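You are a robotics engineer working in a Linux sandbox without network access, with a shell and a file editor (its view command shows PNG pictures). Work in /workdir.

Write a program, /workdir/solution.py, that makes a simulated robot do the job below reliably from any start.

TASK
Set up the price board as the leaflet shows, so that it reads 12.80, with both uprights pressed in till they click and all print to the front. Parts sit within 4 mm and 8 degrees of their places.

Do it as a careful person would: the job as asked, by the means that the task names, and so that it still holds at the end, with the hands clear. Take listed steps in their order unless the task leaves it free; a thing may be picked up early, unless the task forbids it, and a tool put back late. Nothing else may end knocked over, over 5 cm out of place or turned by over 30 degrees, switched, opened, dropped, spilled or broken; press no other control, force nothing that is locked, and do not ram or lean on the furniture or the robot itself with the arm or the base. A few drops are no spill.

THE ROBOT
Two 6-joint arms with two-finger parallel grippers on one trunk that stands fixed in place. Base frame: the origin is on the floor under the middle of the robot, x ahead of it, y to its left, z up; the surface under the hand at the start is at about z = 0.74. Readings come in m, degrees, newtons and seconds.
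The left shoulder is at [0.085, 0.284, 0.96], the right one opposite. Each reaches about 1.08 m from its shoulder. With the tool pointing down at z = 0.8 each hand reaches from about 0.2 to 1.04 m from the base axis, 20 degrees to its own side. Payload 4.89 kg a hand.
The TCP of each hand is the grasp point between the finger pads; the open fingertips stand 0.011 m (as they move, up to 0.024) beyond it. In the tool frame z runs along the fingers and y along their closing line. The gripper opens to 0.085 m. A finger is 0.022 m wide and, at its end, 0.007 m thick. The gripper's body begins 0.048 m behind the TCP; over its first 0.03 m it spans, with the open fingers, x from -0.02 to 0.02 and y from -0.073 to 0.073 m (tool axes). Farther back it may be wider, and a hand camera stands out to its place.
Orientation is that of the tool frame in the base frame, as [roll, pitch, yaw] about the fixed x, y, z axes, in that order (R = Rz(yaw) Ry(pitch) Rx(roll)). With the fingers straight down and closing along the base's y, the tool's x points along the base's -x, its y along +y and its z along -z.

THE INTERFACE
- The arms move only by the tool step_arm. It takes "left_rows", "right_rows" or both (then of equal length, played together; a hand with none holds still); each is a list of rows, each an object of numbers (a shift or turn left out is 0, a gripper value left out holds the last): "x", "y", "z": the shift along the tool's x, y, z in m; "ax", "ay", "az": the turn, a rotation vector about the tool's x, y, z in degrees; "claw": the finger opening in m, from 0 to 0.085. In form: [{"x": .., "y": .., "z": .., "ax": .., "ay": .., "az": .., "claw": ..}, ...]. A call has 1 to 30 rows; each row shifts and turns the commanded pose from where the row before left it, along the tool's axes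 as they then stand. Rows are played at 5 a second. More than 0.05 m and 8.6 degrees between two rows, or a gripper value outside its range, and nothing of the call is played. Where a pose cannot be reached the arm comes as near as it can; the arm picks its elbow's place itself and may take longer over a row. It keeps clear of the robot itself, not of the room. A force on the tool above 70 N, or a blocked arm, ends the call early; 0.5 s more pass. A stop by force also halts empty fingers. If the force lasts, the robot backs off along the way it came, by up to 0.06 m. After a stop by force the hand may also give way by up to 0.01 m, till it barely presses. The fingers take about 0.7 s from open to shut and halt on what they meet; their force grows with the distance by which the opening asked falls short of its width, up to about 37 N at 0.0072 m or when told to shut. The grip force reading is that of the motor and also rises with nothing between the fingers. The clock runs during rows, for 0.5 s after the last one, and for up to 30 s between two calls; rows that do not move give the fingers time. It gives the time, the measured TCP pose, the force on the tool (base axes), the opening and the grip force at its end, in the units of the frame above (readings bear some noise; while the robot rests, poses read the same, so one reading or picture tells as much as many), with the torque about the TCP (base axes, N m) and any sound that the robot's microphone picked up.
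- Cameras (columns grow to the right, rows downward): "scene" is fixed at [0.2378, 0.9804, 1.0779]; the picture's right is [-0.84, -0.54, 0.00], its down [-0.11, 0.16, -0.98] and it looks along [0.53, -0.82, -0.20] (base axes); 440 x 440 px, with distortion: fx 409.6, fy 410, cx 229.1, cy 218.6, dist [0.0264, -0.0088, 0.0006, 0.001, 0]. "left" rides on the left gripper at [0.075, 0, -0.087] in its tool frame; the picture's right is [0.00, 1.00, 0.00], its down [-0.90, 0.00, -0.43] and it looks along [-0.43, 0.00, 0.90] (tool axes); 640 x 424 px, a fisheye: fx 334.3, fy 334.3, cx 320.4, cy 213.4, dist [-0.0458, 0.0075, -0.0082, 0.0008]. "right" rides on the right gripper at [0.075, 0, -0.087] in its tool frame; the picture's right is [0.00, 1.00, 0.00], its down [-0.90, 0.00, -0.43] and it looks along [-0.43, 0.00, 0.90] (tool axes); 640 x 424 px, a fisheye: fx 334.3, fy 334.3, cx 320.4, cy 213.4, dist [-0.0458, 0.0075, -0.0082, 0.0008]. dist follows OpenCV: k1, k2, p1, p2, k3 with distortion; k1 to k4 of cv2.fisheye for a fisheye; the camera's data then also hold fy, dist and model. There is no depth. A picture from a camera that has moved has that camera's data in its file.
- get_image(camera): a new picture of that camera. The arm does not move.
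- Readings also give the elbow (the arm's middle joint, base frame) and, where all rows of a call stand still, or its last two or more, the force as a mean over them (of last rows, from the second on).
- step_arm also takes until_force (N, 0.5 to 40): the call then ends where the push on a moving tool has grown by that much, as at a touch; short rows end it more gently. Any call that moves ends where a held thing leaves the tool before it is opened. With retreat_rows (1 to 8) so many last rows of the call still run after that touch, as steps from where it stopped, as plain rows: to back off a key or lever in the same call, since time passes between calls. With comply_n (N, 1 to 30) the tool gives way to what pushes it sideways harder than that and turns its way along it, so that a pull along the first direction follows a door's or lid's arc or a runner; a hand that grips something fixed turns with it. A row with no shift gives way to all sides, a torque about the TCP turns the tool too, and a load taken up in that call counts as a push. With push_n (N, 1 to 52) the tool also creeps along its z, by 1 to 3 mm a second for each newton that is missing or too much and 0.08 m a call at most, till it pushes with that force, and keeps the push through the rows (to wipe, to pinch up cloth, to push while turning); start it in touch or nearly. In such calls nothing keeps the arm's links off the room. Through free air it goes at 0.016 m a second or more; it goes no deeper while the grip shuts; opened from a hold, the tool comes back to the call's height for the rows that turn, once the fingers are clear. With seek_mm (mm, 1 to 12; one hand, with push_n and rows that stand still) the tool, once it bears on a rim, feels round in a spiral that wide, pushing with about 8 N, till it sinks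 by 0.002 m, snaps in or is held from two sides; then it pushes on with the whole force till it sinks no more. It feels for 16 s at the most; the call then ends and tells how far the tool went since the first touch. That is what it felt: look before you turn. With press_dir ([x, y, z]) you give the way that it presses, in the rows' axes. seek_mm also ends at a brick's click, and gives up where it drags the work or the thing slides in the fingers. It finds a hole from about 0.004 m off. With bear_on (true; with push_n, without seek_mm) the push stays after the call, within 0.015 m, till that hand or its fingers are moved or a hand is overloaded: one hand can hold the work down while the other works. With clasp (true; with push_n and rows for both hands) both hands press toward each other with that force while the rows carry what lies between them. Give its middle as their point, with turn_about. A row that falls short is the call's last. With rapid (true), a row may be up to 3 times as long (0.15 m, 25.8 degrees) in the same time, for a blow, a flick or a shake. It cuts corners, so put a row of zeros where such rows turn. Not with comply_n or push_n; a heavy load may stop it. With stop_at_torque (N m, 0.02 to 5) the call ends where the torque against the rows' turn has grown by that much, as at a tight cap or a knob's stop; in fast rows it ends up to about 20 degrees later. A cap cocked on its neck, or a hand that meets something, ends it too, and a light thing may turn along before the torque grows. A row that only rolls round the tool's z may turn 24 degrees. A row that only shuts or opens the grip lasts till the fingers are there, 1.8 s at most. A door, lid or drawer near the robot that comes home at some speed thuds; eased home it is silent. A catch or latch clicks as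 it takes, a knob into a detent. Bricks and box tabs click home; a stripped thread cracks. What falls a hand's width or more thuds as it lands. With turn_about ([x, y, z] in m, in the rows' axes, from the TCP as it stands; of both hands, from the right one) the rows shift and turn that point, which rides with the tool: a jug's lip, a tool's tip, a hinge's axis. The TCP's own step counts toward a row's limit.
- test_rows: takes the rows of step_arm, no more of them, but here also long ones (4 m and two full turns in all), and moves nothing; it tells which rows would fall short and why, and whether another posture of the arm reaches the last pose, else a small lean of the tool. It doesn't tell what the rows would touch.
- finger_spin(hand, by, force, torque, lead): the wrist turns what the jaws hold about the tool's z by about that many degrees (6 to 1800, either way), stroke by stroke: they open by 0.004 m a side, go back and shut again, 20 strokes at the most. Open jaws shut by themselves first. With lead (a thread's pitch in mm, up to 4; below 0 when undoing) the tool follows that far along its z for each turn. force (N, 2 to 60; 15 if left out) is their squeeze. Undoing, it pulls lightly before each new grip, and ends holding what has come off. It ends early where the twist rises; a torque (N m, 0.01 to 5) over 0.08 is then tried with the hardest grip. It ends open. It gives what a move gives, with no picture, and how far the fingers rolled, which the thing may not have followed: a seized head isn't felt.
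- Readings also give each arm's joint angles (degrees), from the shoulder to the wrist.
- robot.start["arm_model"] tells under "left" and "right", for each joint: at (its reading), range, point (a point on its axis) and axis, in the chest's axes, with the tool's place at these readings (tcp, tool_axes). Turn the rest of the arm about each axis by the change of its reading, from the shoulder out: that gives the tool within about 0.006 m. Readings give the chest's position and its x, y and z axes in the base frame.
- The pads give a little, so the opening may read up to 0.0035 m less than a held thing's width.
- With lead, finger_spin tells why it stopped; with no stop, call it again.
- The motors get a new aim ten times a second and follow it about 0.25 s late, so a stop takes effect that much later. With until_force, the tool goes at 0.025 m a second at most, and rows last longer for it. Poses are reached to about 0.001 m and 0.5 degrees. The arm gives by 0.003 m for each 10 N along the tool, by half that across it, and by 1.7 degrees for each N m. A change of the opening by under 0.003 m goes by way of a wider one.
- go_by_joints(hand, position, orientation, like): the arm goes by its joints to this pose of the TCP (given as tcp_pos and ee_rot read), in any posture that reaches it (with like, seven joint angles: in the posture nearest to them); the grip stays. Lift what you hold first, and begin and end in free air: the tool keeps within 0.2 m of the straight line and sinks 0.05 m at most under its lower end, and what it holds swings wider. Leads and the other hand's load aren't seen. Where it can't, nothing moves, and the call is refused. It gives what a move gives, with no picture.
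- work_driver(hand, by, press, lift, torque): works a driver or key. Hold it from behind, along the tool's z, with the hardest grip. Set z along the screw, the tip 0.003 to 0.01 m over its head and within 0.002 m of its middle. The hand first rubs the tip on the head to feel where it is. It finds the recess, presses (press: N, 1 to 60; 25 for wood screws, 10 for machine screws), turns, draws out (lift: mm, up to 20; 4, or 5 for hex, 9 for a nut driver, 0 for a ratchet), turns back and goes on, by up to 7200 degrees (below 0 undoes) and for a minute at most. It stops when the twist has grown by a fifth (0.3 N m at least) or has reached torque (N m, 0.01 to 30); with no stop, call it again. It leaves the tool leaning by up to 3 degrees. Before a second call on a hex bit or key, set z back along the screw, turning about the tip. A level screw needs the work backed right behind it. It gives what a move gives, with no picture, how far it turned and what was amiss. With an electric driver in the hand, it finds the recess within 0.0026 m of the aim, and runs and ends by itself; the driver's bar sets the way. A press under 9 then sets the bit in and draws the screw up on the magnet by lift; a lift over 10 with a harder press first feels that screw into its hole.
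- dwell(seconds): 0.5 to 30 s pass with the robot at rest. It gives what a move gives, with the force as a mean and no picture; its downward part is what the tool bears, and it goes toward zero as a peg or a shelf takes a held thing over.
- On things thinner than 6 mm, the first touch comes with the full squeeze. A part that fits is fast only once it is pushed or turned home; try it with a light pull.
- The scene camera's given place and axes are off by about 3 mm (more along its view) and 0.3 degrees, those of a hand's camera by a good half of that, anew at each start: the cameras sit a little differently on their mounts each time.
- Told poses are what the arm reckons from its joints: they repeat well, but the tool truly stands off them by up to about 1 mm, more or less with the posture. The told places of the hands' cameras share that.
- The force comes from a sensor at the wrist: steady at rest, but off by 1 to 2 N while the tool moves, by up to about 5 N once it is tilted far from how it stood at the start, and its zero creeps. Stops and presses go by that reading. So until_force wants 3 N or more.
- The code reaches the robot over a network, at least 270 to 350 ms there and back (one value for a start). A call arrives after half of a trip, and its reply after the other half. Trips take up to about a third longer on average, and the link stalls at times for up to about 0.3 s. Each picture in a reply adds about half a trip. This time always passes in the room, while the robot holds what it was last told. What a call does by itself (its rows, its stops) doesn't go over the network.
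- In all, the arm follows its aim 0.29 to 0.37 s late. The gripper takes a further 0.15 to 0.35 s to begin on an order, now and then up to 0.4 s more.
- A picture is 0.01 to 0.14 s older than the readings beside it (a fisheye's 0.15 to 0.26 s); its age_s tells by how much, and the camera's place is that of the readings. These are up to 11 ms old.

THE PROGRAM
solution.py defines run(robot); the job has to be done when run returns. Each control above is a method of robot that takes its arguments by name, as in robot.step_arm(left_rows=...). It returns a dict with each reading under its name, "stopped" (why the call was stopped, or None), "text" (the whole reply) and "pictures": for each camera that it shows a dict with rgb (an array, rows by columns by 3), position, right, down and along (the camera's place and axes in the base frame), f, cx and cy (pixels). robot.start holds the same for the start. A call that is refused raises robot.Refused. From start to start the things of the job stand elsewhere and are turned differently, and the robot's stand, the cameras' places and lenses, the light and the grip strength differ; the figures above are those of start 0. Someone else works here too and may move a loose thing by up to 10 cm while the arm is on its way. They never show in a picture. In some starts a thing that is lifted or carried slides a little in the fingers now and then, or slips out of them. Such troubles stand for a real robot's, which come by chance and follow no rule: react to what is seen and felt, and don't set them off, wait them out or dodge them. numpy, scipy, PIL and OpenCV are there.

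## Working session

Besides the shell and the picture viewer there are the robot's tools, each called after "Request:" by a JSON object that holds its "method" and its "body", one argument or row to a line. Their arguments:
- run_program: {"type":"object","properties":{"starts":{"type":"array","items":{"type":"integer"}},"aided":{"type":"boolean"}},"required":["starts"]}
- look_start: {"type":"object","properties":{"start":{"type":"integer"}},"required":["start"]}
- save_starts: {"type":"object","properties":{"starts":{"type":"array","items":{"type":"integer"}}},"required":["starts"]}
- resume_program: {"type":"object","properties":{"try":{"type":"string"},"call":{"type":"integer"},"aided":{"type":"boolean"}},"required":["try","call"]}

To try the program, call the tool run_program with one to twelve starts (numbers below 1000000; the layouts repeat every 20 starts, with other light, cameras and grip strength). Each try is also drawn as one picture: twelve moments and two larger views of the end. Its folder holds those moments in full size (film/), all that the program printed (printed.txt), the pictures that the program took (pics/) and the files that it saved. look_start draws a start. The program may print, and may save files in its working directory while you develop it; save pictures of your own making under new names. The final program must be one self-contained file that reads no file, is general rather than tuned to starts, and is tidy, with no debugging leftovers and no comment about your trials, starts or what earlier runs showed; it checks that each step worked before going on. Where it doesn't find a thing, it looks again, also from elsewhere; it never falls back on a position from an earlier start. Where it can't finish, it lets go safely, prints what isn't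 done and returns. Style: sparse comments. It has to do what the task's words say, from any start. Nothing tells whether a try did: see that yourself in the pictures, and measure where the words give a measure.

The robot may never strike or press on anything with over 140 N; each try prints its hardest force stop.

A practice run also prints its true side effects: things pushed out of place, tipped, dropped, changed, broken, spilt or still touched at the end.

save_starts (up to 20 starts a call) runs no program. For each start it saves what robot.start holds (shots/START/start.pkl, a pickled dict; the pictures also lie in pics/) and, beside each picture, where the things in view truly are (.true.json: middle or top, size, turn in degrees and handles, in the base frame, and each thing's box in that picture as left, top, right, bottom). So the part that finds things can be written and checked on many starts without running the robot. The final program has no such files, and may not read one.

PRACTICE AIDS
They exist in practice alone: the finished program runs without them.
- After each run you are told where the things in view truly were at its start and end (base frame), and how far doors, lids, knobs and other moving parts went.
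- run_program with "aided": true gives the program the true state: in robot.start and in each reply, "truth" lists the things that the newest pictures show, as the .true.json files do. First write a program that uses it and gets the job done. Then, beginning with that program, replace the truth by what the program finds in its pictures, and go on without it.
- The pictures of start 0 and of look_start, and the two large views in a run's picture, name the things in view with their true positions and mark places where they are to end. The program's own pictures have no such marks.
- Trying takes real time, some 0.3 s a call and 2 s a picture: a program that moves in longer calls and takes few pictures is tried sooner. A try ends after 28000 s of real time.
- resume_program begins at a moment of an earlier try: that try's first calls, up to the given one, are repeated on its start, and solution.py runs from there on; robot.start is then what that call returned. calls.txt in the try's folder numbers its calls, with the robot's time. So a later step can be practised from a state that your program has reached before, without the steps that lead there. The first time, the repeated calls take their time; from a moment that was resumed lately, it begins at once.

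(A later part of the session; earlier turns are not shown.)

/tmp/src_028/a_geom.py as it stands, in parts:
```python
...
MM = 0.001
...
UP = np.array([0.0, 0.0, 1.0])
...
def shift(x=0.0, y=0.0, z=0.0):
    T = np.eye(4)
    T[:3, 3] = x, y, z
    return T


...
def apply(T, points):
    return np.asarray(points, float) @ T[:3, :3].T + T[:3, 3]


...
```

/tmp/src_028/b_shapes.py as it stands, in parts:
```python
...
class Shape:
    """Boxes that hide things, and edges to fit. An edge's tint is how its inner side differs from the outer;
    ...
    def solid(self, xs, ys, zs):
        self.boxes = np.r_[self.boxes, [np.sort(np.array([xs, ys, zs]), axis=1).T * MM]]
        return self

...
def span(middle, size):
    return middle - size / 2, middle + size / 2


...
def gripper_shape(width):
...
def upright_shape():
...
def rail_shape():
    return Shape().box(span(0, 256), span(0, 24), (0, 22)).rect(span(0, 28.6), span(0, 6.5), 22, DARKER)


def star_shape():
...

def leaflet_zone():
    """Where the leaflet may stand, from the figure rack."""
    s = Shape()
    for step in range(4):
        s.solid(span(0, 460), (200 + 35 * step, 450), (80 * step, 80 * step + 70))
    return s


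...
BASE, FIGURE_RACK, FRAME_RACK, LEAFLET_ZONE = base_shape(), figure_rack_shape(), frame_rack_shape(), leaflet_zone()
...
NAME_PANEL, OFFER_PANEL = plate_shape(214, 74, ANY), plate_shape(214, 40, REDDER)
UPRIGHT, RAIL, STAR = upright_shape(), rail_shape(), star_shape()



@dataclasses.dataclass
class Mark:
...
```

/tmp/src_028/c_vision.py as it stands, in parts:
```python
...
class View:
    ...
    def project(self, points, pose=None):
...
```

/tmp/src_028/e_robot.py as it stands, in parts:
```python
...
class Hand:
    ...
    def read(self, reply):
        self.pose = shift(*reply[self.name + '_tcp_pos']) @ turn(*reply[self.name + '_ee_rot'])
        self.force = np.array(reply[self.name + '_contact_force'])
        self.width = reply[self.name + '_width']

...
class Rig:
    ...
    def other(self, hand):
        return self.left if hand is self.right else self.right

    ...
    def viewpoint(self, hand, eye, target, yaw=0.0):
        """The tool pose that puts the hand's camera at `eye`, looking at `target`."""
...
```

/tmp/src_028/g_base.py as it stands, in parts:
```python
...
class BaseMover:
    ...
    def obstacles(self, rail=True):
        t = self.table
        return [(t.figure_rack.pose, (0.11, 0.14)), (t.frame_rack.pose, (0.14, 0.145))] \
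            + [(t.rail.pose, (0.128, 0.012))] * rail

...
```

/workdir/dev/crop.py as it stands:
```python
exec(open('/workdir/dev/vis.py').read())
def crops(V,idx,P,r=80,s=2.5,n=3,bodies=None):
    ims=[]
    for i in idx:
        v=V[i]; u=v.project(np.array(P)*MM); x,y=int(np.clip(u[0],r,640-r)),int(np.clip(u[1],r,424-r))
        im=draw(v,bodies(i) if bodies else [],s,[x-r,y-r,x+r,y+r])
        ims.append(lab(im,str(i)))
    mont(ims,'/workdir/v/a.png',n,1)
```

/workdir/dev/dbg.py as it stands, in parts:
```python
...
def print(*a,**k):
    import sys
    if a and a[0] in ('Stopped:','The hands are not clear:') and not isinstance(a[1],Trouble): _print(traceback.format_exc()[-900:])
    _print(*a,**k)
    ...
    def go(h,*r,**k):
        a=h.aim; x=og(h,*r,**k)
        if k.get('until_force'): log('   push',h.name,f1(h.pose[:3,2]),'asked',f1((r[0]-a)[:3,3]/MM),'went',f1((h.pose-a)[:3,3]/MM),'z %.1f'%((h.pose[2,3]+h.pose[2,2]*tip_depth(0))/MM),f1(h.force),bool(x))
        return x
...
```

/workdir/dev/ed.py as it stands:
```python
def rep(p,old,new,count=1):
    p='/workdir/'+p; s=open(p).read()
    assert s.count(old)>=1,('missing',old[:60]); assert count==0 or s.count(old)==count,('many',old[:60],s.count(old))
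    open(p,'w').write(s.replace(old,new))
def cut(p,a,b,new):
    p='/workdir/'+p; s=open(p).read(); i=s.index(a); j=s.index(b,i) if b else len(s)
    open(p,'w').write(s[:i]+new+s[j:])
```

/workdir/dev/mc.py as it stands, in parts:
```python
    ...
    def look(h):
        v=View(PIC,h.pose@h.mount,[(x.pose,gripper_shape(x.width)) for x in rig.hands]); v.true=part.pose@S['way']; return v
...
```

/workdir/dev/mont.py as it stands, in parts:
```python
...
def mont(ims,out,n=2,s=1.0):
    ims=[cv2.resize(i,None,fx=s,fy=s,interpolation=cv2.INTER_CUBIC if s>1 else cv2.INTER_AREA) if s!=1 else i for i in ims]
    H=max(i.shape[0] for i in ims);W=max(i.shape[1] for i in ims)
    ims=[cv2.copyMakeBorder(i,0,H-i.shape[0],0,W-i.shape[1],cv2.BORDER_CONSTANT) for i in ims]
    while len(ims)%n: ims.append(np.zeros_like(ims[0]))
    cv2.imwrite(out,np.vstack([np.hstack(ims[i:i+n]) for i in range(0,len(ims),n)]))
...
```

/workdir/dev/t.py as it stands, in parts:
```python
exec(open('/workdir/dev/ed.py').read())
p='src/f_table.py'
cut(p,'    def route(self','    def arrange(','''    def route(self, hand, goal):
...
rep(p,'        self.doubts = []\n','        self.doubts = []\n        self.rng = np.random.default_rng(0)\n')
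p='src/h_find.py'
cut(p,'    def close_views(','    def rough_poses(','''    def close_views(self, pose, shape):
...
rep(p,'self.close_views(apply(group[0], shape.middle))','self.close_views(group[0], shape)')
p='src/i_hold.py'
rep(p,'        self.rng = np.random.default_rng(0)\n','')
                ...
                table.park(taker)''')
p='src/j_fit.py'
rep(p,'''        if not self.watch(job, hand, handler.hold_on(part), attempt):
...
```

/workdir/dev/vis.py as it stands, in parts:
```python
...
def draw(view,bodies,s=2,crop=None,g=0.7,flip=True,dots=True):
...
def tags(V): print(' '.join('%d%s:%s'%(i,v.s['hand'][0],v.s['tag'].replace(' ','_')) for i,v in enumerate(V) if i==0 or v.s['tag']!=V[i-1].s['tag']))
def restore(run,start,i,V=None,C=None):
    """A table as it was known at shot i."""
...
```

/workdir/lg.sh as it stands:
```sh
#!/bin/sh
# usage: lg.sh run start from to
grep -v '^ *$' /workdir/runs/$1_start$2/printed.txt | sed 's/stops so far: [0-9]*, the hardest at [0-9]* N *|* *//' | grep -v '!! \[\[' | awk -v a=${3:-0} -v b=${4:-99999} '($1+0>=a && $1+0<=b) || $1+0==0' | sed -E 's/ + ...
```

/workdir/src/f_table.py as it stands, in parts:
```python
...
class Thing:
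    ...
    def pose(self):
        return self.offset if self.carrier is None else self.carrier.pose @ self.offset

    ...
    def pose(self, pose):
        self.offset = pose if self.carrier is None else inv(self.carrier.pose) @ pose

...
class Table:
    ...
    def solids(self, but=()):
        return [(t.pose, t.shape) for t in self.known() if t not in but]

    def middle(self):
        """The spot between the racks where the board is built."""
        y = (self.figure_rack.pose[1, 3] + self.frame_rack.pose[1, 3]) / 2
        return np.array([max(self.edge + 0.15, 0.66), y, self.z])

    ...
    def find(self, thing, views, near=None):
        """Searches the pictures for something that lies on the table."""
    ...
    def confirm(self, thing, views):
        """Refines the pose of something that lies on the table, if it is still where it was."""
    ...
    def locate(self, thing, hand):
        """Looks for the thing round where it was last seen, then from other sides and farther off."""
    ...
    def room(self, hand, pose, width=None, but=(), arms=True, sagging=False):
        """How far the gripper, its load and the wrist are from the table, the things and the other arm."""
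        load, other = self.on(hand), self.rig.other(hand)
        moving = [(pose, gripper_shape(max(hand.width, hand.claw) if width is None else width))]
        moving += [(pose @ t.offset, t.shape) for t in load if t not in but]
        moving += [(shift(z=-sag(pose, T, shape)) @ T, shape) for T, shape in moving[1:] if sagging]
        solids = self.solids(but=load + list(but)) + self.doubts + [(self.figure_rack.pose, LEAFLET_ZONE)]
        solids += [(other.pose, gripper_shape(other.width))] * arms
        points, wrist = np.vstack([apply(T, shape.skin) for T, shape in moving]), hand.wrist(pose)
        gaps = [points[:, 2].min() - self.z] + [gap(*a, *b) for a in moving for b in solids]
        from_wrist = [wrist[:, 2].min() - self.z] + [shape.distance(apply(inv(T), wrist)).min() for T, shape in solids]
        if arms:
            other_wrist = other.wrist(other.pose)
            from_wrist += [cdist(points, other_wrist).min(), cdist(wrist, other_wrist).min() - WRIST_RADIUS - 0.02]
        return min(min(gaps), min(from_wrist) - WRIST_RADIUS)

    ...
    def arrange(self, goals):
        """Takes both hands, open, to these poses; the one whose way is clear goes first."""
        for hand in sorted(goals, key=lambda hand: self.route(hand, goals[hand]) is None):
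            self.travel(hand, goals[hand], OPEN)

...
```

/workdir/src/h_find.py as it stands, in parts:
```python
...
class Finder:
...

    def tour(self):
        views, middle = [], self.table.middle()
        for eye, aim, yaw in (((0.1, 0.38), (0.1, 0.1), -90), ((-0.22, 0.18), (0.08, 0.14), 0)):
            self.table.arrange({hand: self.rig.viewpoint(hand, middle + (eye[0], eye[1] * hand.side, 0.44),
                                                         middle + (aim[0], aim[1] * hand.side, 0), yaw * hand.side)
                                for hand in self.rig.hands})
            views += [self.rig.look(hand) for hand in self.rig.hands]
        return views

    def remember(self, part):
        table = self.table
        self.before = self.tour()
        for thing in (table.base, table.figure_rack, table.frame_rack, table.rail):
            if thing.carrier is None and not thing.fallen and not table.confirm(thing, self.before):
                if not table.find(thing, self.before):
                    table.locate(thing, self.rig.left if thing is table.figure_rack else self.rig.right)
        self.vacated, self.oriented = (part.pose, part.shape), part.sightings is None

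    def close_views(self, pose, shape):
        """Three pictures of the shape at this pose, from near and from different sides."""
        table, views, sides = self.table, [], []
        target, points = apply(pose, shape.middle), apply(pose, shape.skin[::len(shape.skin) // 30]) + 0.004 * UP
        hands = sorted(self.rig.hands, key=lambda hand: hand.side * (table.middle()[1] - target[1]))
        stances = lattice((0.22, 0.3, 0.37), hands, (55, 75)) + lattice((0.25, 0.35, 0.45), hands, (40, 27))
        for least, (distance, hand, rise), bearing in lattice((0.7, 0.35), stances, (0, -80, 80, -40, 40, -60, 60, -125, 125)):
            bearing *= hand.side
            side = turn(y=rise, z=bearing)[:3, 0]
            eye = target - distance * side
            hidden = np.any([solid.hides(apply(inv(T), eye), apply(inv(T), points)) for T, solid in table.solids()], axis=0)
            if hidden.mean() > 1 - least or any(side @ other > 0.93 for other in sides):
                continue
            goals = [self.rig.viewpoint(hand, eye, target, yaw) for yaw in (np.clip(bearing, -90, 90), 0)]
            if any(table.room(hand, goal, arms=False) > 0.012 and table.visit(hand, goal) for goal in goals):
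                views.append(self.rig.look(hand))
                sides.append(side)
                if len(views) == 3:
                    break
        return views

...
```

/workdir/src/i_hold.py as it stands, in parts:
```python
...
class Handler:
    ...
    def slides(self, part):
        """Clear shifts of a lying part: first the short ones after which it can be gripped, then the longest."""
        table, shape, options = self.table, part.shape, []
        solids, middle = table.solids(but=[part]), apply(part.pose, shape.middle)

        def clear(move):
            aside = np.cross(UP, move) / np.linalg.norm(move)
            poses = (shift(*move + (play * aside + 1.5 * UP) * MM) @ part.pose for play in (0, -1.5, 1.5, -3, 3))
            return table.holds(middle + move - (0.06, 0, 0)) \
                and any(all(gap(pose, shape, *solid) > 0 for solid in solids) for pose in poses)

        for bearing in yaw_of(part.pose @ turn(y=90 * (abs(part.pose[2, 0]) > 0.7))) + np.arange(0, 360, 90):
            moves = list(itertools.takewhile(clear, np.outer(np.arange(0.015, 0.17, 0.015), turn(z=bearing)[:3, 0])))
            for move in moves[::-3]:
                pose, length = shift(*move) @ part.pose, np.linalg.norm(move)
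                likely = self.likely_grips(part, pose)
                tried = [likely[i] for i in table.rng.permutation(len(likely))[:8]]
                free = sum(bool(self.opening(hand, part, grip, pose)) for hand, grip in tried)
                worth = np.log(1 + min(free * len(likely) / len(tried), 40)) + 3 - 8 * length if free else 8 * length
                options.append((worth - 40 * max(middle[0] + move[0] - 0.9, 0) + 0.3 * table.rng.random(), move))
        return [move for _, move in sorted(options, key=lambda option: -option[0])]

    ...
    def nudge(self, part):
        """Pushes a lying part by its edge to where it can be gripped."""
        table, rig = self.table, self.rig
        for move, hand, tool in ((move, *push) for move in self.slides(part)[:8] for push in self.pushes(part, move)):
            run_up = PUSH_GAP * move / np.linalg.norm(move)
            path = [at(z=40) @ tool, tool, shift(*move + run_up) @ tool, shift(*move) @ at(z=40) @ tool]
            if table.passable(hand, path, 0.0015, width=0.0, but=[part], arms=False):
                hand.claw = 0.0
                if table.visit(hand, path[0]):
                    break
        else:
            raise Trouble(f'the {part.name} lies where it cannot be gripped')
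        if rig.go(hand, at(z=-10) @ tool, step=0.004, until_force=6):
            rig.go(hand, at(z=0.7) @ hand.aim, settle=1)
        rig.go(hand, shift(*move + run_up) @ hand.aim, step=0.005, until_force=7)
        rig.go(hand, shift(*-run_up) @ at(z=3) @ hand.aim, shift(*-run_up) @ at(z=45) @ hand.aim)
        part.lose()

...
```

```bash
cd /workdir && ./lg.sh 030 28 | head -20; export OMP_NUM_THREADS=1 OPENBLAS_NUM_THREADS=1; cat > /tmp/a.py <<'E'
exec(open('/workdir/dev/crop.py').read())
rig,t,V=restore(26,104,20); tags(V)
ims=[]
for i,v in enumerate(V[:40]):
    for rack,c in ((t.figure_rack,(-110,-140)),(t.figure_rack,(110,-140)),(t.frame_rack,(-140,-145))):
        p=apply(rack.pose,np.array([*c,8])*MM); d=np.linalg.norm(p-v.pose[:3,3]); u=v.project(p)
        if d<0.3 and 40<u[0]<600 and 40<u[1]<384 and (p-v.pose[:3,3])@v.pose[:3,2]>0: ims.append((d,lab(draw(v,[],5,[u[0]-40,u[1]-40,u[0]+40,u[1]+40]),'%d %s %.2f'%(i,rack.name,d))))
print(len(ims)); mont([m for d,m in sorted(ims,key=lambda x:x[0])[:4]],'/workdir/v/a.png',4,1)
E
python3 /tmp/a.py
```

```text
offer panel [702.8 -229.9 750.8]
 801 NUDGE
 810 push right [0.0 -0.0 -1.0] asked [0.0 0.0 -50.0] went [-0.2 0.3 -44.9] z 747.8 [1.0 0.0 0.4] True
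 819 push right [0.0 0.0 -1.0] asked [-0.0 -127.0 0.0] went [-0.5 -126.1 -0.1] z 748.5 [-0.9 4.4 -0.7] False
 864 pin #4 of 0.48/20 region 0.98 0.62 [727.6 -254.6 743.1]
 891 pin #7 of 0.43/59 region 0.49 1.23 [727.6 -263. 756. ]
 917 pin #10 of 0.00/0 region 1.02 0.21 [685. -207.5 745. ]
 917 TROUBLE the offer panel fell and was not found again
ecent call last):
 File "solution.py", line 2546, in run
 try: _run(robot)
 ~~~~^^^^^^^
 File "solution.py", line 2564, in _run
 a=apply(p.pose,p.shape.middle); H.nudge(p); f.finder.seek(p); log('moved',(apply(p.pose,p.shape.middle)-a)/MM)
 ~~~~~~~~~~~~~^^^
 File "solution.py", line 2424, in <lambda>
 old=getattr(cls,name); setattr(cls,name,lambda self,*a,**k:f(old,self,*a,**k))
 ~^^^^^^^^^^^^^^^^^
 File "solution.py", line 2502, in _
 CASES.append(case); t0=_time.process_time(); old(self,part,*a); case['pose']=part.pose
0l: 18l:ref_unit_tile 23l:sight_unit_tile 31l:ref_tile_0 36l:sight_tile_0 44l:ref_tile_8 49l:sight_tile_8 57l:ref_tile_2 62l:sight_tile_2 70l:ref_tile_1 75l:sight_tile_1 83l:ref_upright 88l:sight_upright 98l:ref_upright 103l:sight_upright 111l:ref_name_panel 116l:sight_name_panel 126l:ref_offer_panel 131l:sight_offer_panel 141l:ref_top_rail 146l:sight_top_rail 154l:ref_star 159l:sight_star 167l:final
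18
```

View /workdir/v/a.png

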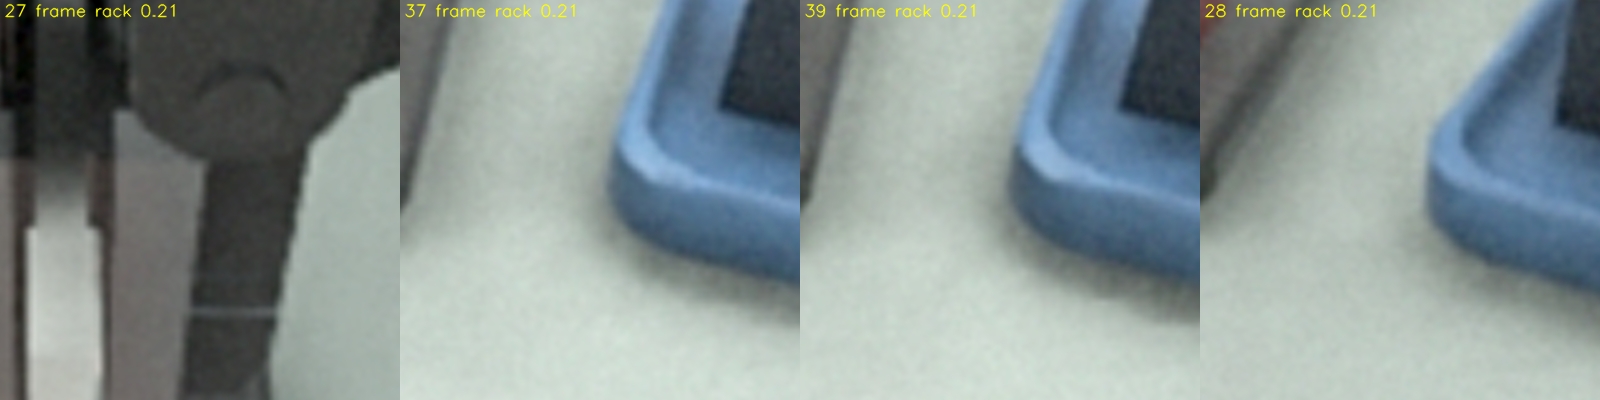

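```bash
cd /workdir && export OMP_NUM_THREADS=1 OPENBLAS_NUM_THREADS=1; cat > /tmp/a.py <<'E'
exec(open('/workdir/dev/crop.py').read())
rig,t,V=restore(26,104,20)
def poly(im,v,P,s,o,col):
    u=((v.project(P)+0.5)-o)*s-0.5; u=im.shape[1]-1-u
    cv2.polylines(im,[np.round(u*16).astype(np.int32)],False,col,1,cv2.LINE_AA,4)
ims=[]
for rack,c in ((t.figure_rack,(-110,-140)),(t.figure_rack,(110,-140)),(t.figure_rack,(110,140)),(t.frame_rack,(-140,-145))):
    L=[]
    for i,v in enumerate(V):
        p=apply(rack.pose,np.array([*c,8])*MM); d=np.linalg.norm(p-v.pose[:3,3]); u=v.project(p)
        if 40<u[0]<600 and 40<u[1]<384 and (p-v.pose[:3,3])@v.pose[:3,2]>0 and v.clear(p[None]+0.004*UP,t.solids()).all(): L.append((d,i,u))
    for d,i,u in sorted(L,key=lambda x:x[0])[:2]:
        v=V[i]; o=np.round(u)-40; im=draw(v,[],5,[*o,*(o+80)]); sx,sy=np.sign(c)
        for z,k,col in ((0,0,(0,255,0)),(11,0,(0,0,255)),(11,4,(0,255,255))):
            x,y=c[0]-sx*k,c[1]-sy*k
            for a,b in (((x-sx*12,y,z),(x-sx*18,y,z)),((x,y-sy*12,z),(x,y-sy*18,z))): poly(im,v,apply(rack.pose,np.array([a,b])*MM),5,o,col)
        ims.append(lab(im,'%d %s %.2f'%(i,rack.name,d)))
mont(ims,'/workdir/v/a.png',4,1)
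E
python3 /tmp/a.py
```

```text
(no output)
```

View /workdir/v/a.png

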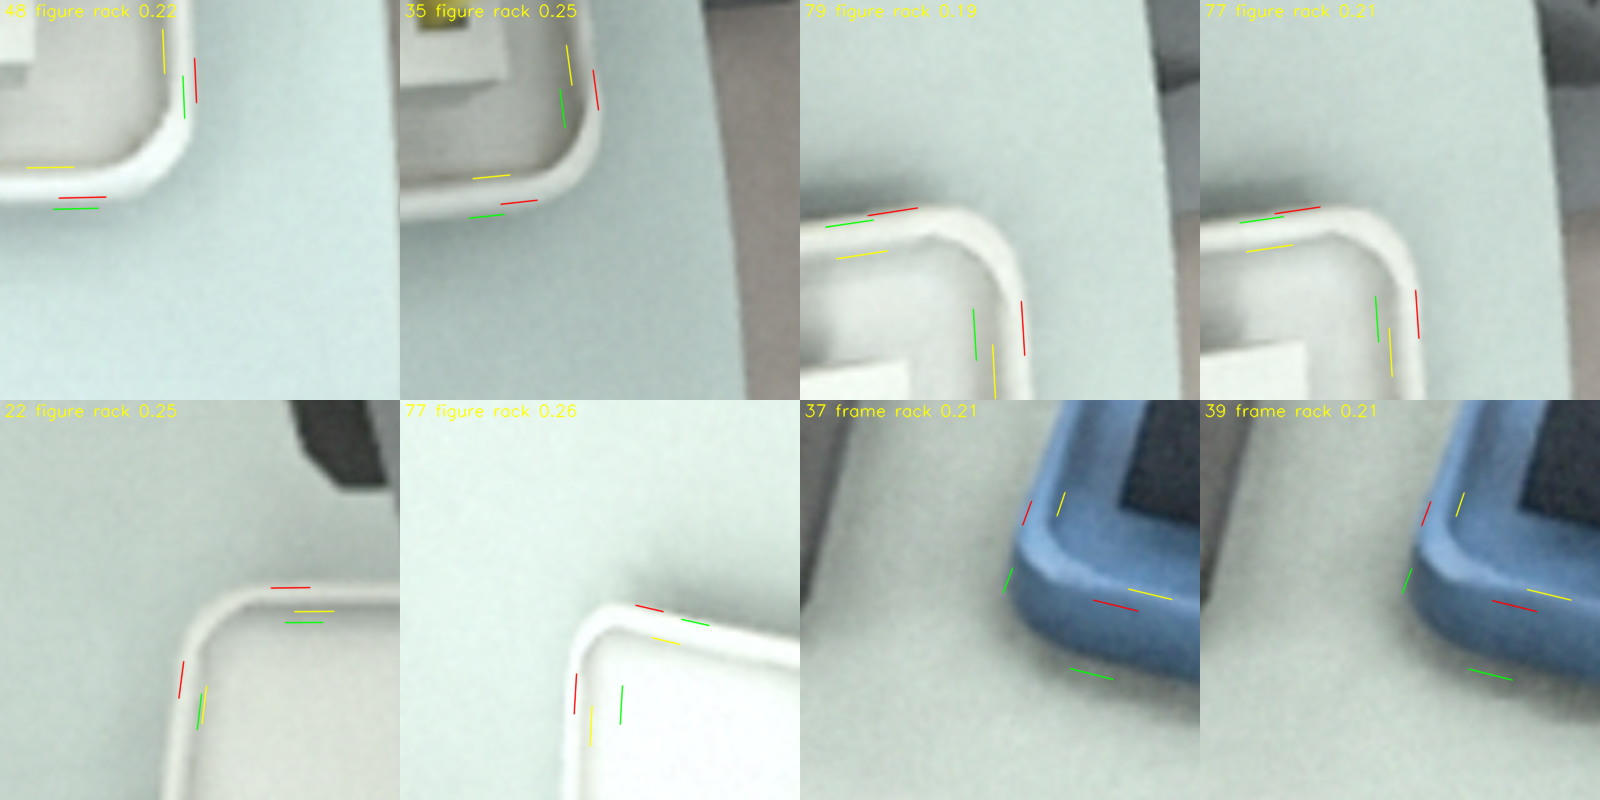

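```bash
cd /workdir && cat > /tmp/p.py <<'E'
exec(open('/workdir/dev/ed.py').read())
H,F,T,D,B='src/i_hold.py','src/j_fit.py','src/f_table.py','src/h_find.py','src/b_shapes.py'
rep(B,'''def leaflet_zone():''','''def rim_shape(width, depth):
    s = Shape()
    for k in (-1, 1):
        s.solid(span(k * (width / 2 - 2), 3), span(0, depth - 1), (0, 11))
        s.solid(span(0, width - 1), span(k * (depth / 2 - 2), 3), (0, 11))
    return s


def leaflet_zone():''')
rep(B,"UPRIGHT, RAIL, STAR = upright_shape(), rail_shape(), star_shape()\n\n\n\n","UPRIGHT, RAIL, STAR = upright_shape(), rail_shape(), star_shape()\nFIGURE_RIM, FRAME_RIM = rim_shape(220, 280), rim_shape(280, 290)\n\n\n")
rep(T,"    def middle(self):",'''    def obstacles(self, but=()):
        """The solids, and what is kept clear of without being measured."""
        left, right = self.figure_rack.pose, self.frame_rack.pose
        return self.solids(but) + self.doubts + [(left, LEAFLET_ZONE), (left, FIGURE_RIM), (right, FRAME_RIM)]

    def middle(self):''')
rep(T,"""        solids = self.solids(but=load + list(but)) + self.doubts + [(self.figure_rack.pose, LEAFLET_ZONE)]
        solids += [(other.pose, gripper_shape(other.width))] * arms
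""","""        solids = self.obstacles(but=load + list(but)) + [(other.pose, gripper_shape(other.width))] * arms
""")
rep(H,"solids, middle = table.solids(but=[part]), apply","solids, middle = table.obstacles(but=[part]), apply")
rep(H,"step=0.005, until_force=7)\n        rig.go(hand, shift(*-run_up)","step=0.005, until_force=3.5)\n        rig.go(hand, shift(*-run_up)")
cut(D,"    def tour(self):","    def close_views(",'''    def tour(self):
        """Four pictures of the whole table, by which the places of the large things are brought up to date."""
        table, rig, views = self.table, self.rig, []
        middle = table.middle()
        for eye, aim, yaw in (((0.1, 0.38), (0.1, 0.1), -90), ((-0.22, 0.18), (0.08, 0.14), 0)):
            table.arrange({hand: rig.viewpoint(hand, middle + (eye[0], eye[1] * hand.side, 0.44),
                                               middle + (aim[0], aim[1] * hand.side, 0), yaw * hand.side)
                           for hand in rig.hands})
            views += [rig.look(hand) for hand in rig.hands]
        for thing in (table.base, table.figure_rack, table.frame_rack, table.rail):
            if thing.carrier is None and not (thing.lost or thing.fallen or table.confirm(thing, views) or table.find(thing, views)):
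                table.locate(thing, rig.left if thing is table.figure_rack else rig.right)
        return views

    def remember(self, part):
        self.before = self.tour()
        self.vacated, self.oriented = (part.pose, part.shape), part.sightings is None

''')
E
python3 /tmp/p.py; sed -n 1,200p src/c_vision.py
```

```text
# ---------------------------------------------------------------- pictures and edge fitting

class View:
    """A picture with its camera. `screens` are (pose, shape) pairs that hide what lies behind them."""

    def __init__(self, picture, pose=None, screens=()):
        self.rgb = picture['rgb'].astype(np.float32)
        self.focal = np.array([picture['f'], picture.get('fy', picture['f'])])
        self.centre = np.array([picture['cx'], picture['cy']])
        self.dist = np.asarray(picture.get('dist', np.zeros(5)), float)
        self.fisheye = picture.get('model') == 'fisheye'
        self.pose = camera_pose(picture) if pose is None else pose
        self.screens = list(screens)

    def project(self, points, pose=None):
        q = apply(inv(self.pose if pose is None else pose), points)
        r = np.hypot(q[..., 0], q[..., 1]) + 1e-12
        angle = np.arctan2(r, q[..., 2])
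        k = self.dist
        if self.fisheye:
            a = np.minimum(angle, 1.3) ** 2
            rho = angle * (1 + a * (k[0] + a * (k[1] + a * (k[2] + a * k[3]))))
        else:
            t = np.tan(np.minimum(angle, 1.0))
            rho = t * (1 + t * t * (k[0] + t * t * k[1]))
        return self.centre + self.focal * q[..., :2] * (rho / r)[..., None]

    def inside(self, uv, margin=4):
        h, w = self.rgb.shape[:2]
        ok = (uv[..., 0] > margin) & (uv[..., 0] < w - margin) & (uv[..., 1] > margin) & (uv[..., 1] < h - margin)
        return ok & (np.linalg.norm((uv - self.centre) / self.focal, axis=-1) < 0.94)

    def rays(self, uv):
        """Unit directions (base frame) of these pixels."""
        angles = np.linspace(0, 1.25 if self.fisheye else 0.95, 400)
        radii = self.project(np.c_[np.sin(angles), 0 * angles, np.cos(angles)], np.eye(4))[:, 0] - self.centre[0]
        d = (uv - self.centre) / self.focal
        r = np.linalg.norm(d, axis=-1, keepdims=True) + 1e-9
        angle = np.interp(r, radii / self.focal[0], angles)
        return np.concatenate([d / r * np.sin(angle), np.cos(angle)], -1) @ self.pose[:3, :3].T

    def sample(self, uv, image=None):
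        image = self.rgb if image is None else image
        flat = uv.reshape(-1, 2).astype(np.float32)
        grid = np.pad(flat, ((0, -len(flat) % 512), (0, 0))).reshape(-1, 512, 2)
        out = cv2.remap(image, grid, None, cv2.INTER_CUBIC, borderMode=cv2.BORDER_REPLICATE)
        return out.reshape((-1,) + image.shape[2:])[:len(flat)].reshape(uv.shape[:-1] + image.shape[2:])

    def clear(self, points, others=()):
        """Which points are in the picture with nothing known in front of them."""
        ok = self.inside(self.project(points))
        for pose, shape in self.screens + list(others):
            ok[ok] = ~shape.hides(apply(inv(pose), self.pose[:3, 3]), apply(inv(pose), points[ok]))
        return ok


def camera_pose(picture):
    T = shift(*picture['position'])
    T[:3, :3] = Rotation.from_matrix(np.array([picture[k] for k in ('right', 'down', 'along')]).T).as_matrix()
    return T


class Body:
    """A shape at a pose, free by `play` (mm and degrees, along and about the axes of `pivot`)."""

    def __init__(self, shape, pose, play=(0,) * 6, pivot=np.eye(4), reach=8):
        self.shape, self.pose, self.pivot, self.reach = shape, pose, pivot, reach
        self.play = np.array(play, float) * np.repeat([MM, DEG], 3)
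        self.match = 0.0
        self.seen = 0

    def moved(self, v):
        return self.pose @ self.pivot @ twist(v) @ inv(self.pivot)


class Trace:
    """Short pieces of a body's edges in one view, with the picture's contrast across each piece."""
    STEP = 0.5

    def __init__(self, view, body, others, reach):
        self.view, self.body = view, body
        shape = body.shape
        ends = apply(body.pose, shape.edges)
        pixels = np.linalg.norm(np.diff(view.project(ends), axis=1)[:, 0], axis=1)
        count = np.where(pixels > 6, np.clip(np.round(pixels / 12), 1, 30), 0).astype(int)
        self.edge = np.repeat(np.arange(len(ends)), count)
        index = np.arange(len(self.edge)) - np.repeat(np.cumsum(count) - count, count)
        trim = np.minimum(2.0 / np.maximum(pixels, 1), 0.3)[self.edge, None]
        along = trim + (1 - 2 * trim) * (index[:, None] + np.linspace(0.1, 0.9, 5)) / count[self.edge, None]
        a, b = shape.edges[self.edge, 0, None], shape.edges[self.edge, 1, None]
        local = a + (b - a) * along[..., None]
        world = apply(body.pose, local)
        ok = view.clear(world[:, ::2].reshape(-1, 3), others).reshape(-1, 3).all(1)
        self.edge, self.along, self.local = self.edge[ok], along[ok, 2], local[ok, 2]
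        self.size = len(self.edge)
        if not self.size:
            return
        uv = view.project(world[ok])
        tangent = uv[:, -1] - uv[:, 0]
        self.normal = tangent[:, ::-1] * [-1, 1] / np.linalg.norm(tangent, axis=1, keepdims=True)
        self.uv = uv[:, 2]
        self.offsets = np.arange(-reach - 3, reach + 3.01, self.STEP)
        across = self.offsets[:, None] * self.normal[:, None, None, :]
        profile = view.sample(uv[:, :, None, :] + across).mean(1)
        slope = gaussian_filter1d(profile, 0.7 / self.STEP, axis=1, order=1, mode='nearest') / self.STEP
        level = 25 + gaussian_filter1d(profile.mean(2), 12 / self.STEP, axis=1, mode='nearest')
        to_eye = apply(inv(body.pose), view.pose[:3, 3]) - self.local
        crease = (np.einsum('mfc,mc->mf', shape.faces[self.edge], to_eye) > 0).all(1)
        tint = shape.tints[self.edge] * ~crease[:, None]
        inward = view.project(apply(body.pose, self.local + 0.3 * MM * shape.inward[self.edge])) - self.uv
        signed = np.einsum('mtc,mc->mt', slope, tint) * np.sign((inward * self.normal).sum(1))[:, None]
        grey = slope.mean(2, keepdims=True)
        plain = np.linalg.norm(grey + 1.5 * (slope - grey), axis=2) / np.sqrt(3)
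        self.contrast = np.where(tint.any(1)[:, None], np.maximum(signed, 0), plain) / level
        self.worth = self.contrast / (self.contrast + 0.04)
        self.expected = np.zeros(self.size)

    def score(self, moves):
        """Mean worth of the pieces for each row of pixel moves along their normals."""
        i = np.clip(np.round((moves - self.offsets[0]) / self.STEP).astype(int), 0, len(self.offsets) - 1)
        return self.worth[np.arange(self.size), i].mean(-1)

    def align(self, reach, swing):
        """Best slide and turn of the whole outline in the picture."""
        steps = np.arange(-reach, reach + 0.01, 1.0)
        arm = self.uv - self.uv.mean(0)
        spin = arm[:, 0] * self.normal[:, 1] - arm[:, 1] * self.normal[:, 0]
        spin /= max(np.abs(spin).max(), 1.0)
        grid = np.array(list(itertools.product(steps, steps, np.arange(-swing, swing + 0.01, 1.0))))
        moves = grid @ np.c_[self.normal, spin].T
        self.expected = moves[np.argmax(self.score(moves) - 0.03 * (grid ** 2).sum(1) / max(reach, 1) ** 2)]

    def peaks(self, width):
        """The edge nearest to where each piece is expected, and its weight."""
        c = self.contrast
        top = np.zeros_like(c, bool)
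        top[:, 1:-1] = (c[:, 1:-1] > c[:, :-2]) & (c[:, 1:-1] >= c[:, 2:])
        merit = top * self.worth * np.exp(-0.5 * ((self.offsets - self.expected[:, None]) / width) ** 2)
        i = np.clip(merit.argmax(1), 1, len(self.offsets) - 2)
        m = np.arange(self.size)
        left, mid, right = c[m, i - 1], c[m, i], c[m, i + 1]
        fine = np.clip(0.5 * (right - left) / np.maximum(2 * mid - left - right, 1e-9), -0.5, 0.5)
        weight = np.where((merit[m, i] > 0.03) & (mid > 0.012), self.worth[m, i], 0.0)
        return self.offsets[i] + fine * self.STEP, weight


def fit(views, bodies, camera_play=(0.0, 0.0), rounds=2):
    """Moves bodies and cameras, each within its play, till the bodies' edges lie on those in the pictures."""
    items = list(bodies) + list(views)
    play = np.concatenate([b.play for b in bodies] + [np.repeat(np.multiply(camera_play, [MM, DEG]), 3)] * len(views))
    prior = np.diag(np.ones(len(play)))
    total = np.zeros(len(play))
    normal = prior
    for lap in range(rounds):
        solids = [(b.pose, b.shape) for b in bodies]
        traces = [Trace(v, b, solids, 2 * b.reach if lap == 0 else 3)
                  for v in views for b in bodies if len(b.shape.edges)]
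        traces = [t for t in traces if t.size >= 3]
        if not traces:
            break
        blocks = []
        for t in traces:
            if lap == 0:
                t.align(t.body.reach, t.body.reach // 2 if t.body.play[3:].max() > 0.5 * DEG else 0)
            J = np.zeros((t.size, len(play)))
            world = apply(t.body.pose, t.local)
            for k, e in enumerate(np.eye(6) * 1e-5):
                J[:, 6 * items.index(t.body) + k] = \
                    ((t.view.project(apply(t.body.moved(e), t.local)) - t.uv) * t.normal).sum(1)
                J[:, 6 * items.index(t.view) + k] = \
                    ((t.view.project(world, t.view.pose @ twist(e)) - t.uv) * t.normal).sum(1)
            blocks.append(J * play / 1e-5)
        J = np.vstack(blocks)
        for width in (2.0, 1.5, 1.0, 0.8) if lap == 0 else (1.2, 0.9, 0.7):
            found, weight = map(np.concatenate, zip(*[t.peaks(width) for t in traces]))
            miss = found - np.concatenate([t.expected for t in traces])
            for _ in range(3):
                w = weight / (1 + (miss / (0.6 * width)) ** 2) / 0.7 ** 2
                normal = J.T @ (J * w[:, None]) + prior
                x = np.linalg.solve(normal, J.T @ (w * found) - total)
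                miss = found - J @ x
            for t, block in zip(traces, blocks):
                t.expected = block @ x
        total += x
        good = np.split((np.abs(miss) < 1.0) & (weight > 0.3), np.cumsum([t.size for t in traces])[:-1])
        for b in bodies:
            own = np.concatenate([g for t, g in zip(traces, good) if t.body is b] + [np.zeros(0, bool)])
            b.seen, b.match = int(own.sum()), own.sum() / max(len(own), 1)
        for item, v in zip(items, (x * play).reshape(-1, 6)):
            item.pose = item.moved(v) if isinstance(item, Body) else item.pose @ twist(v)
    spread = np.sqrt(np.diag(np.linalg.inv(normal))) * play
    for b, s in zip(bodies, spread.reshape(-1, 6)):
        b.spread = s / np.repeat([MM, DEG], 3)
```

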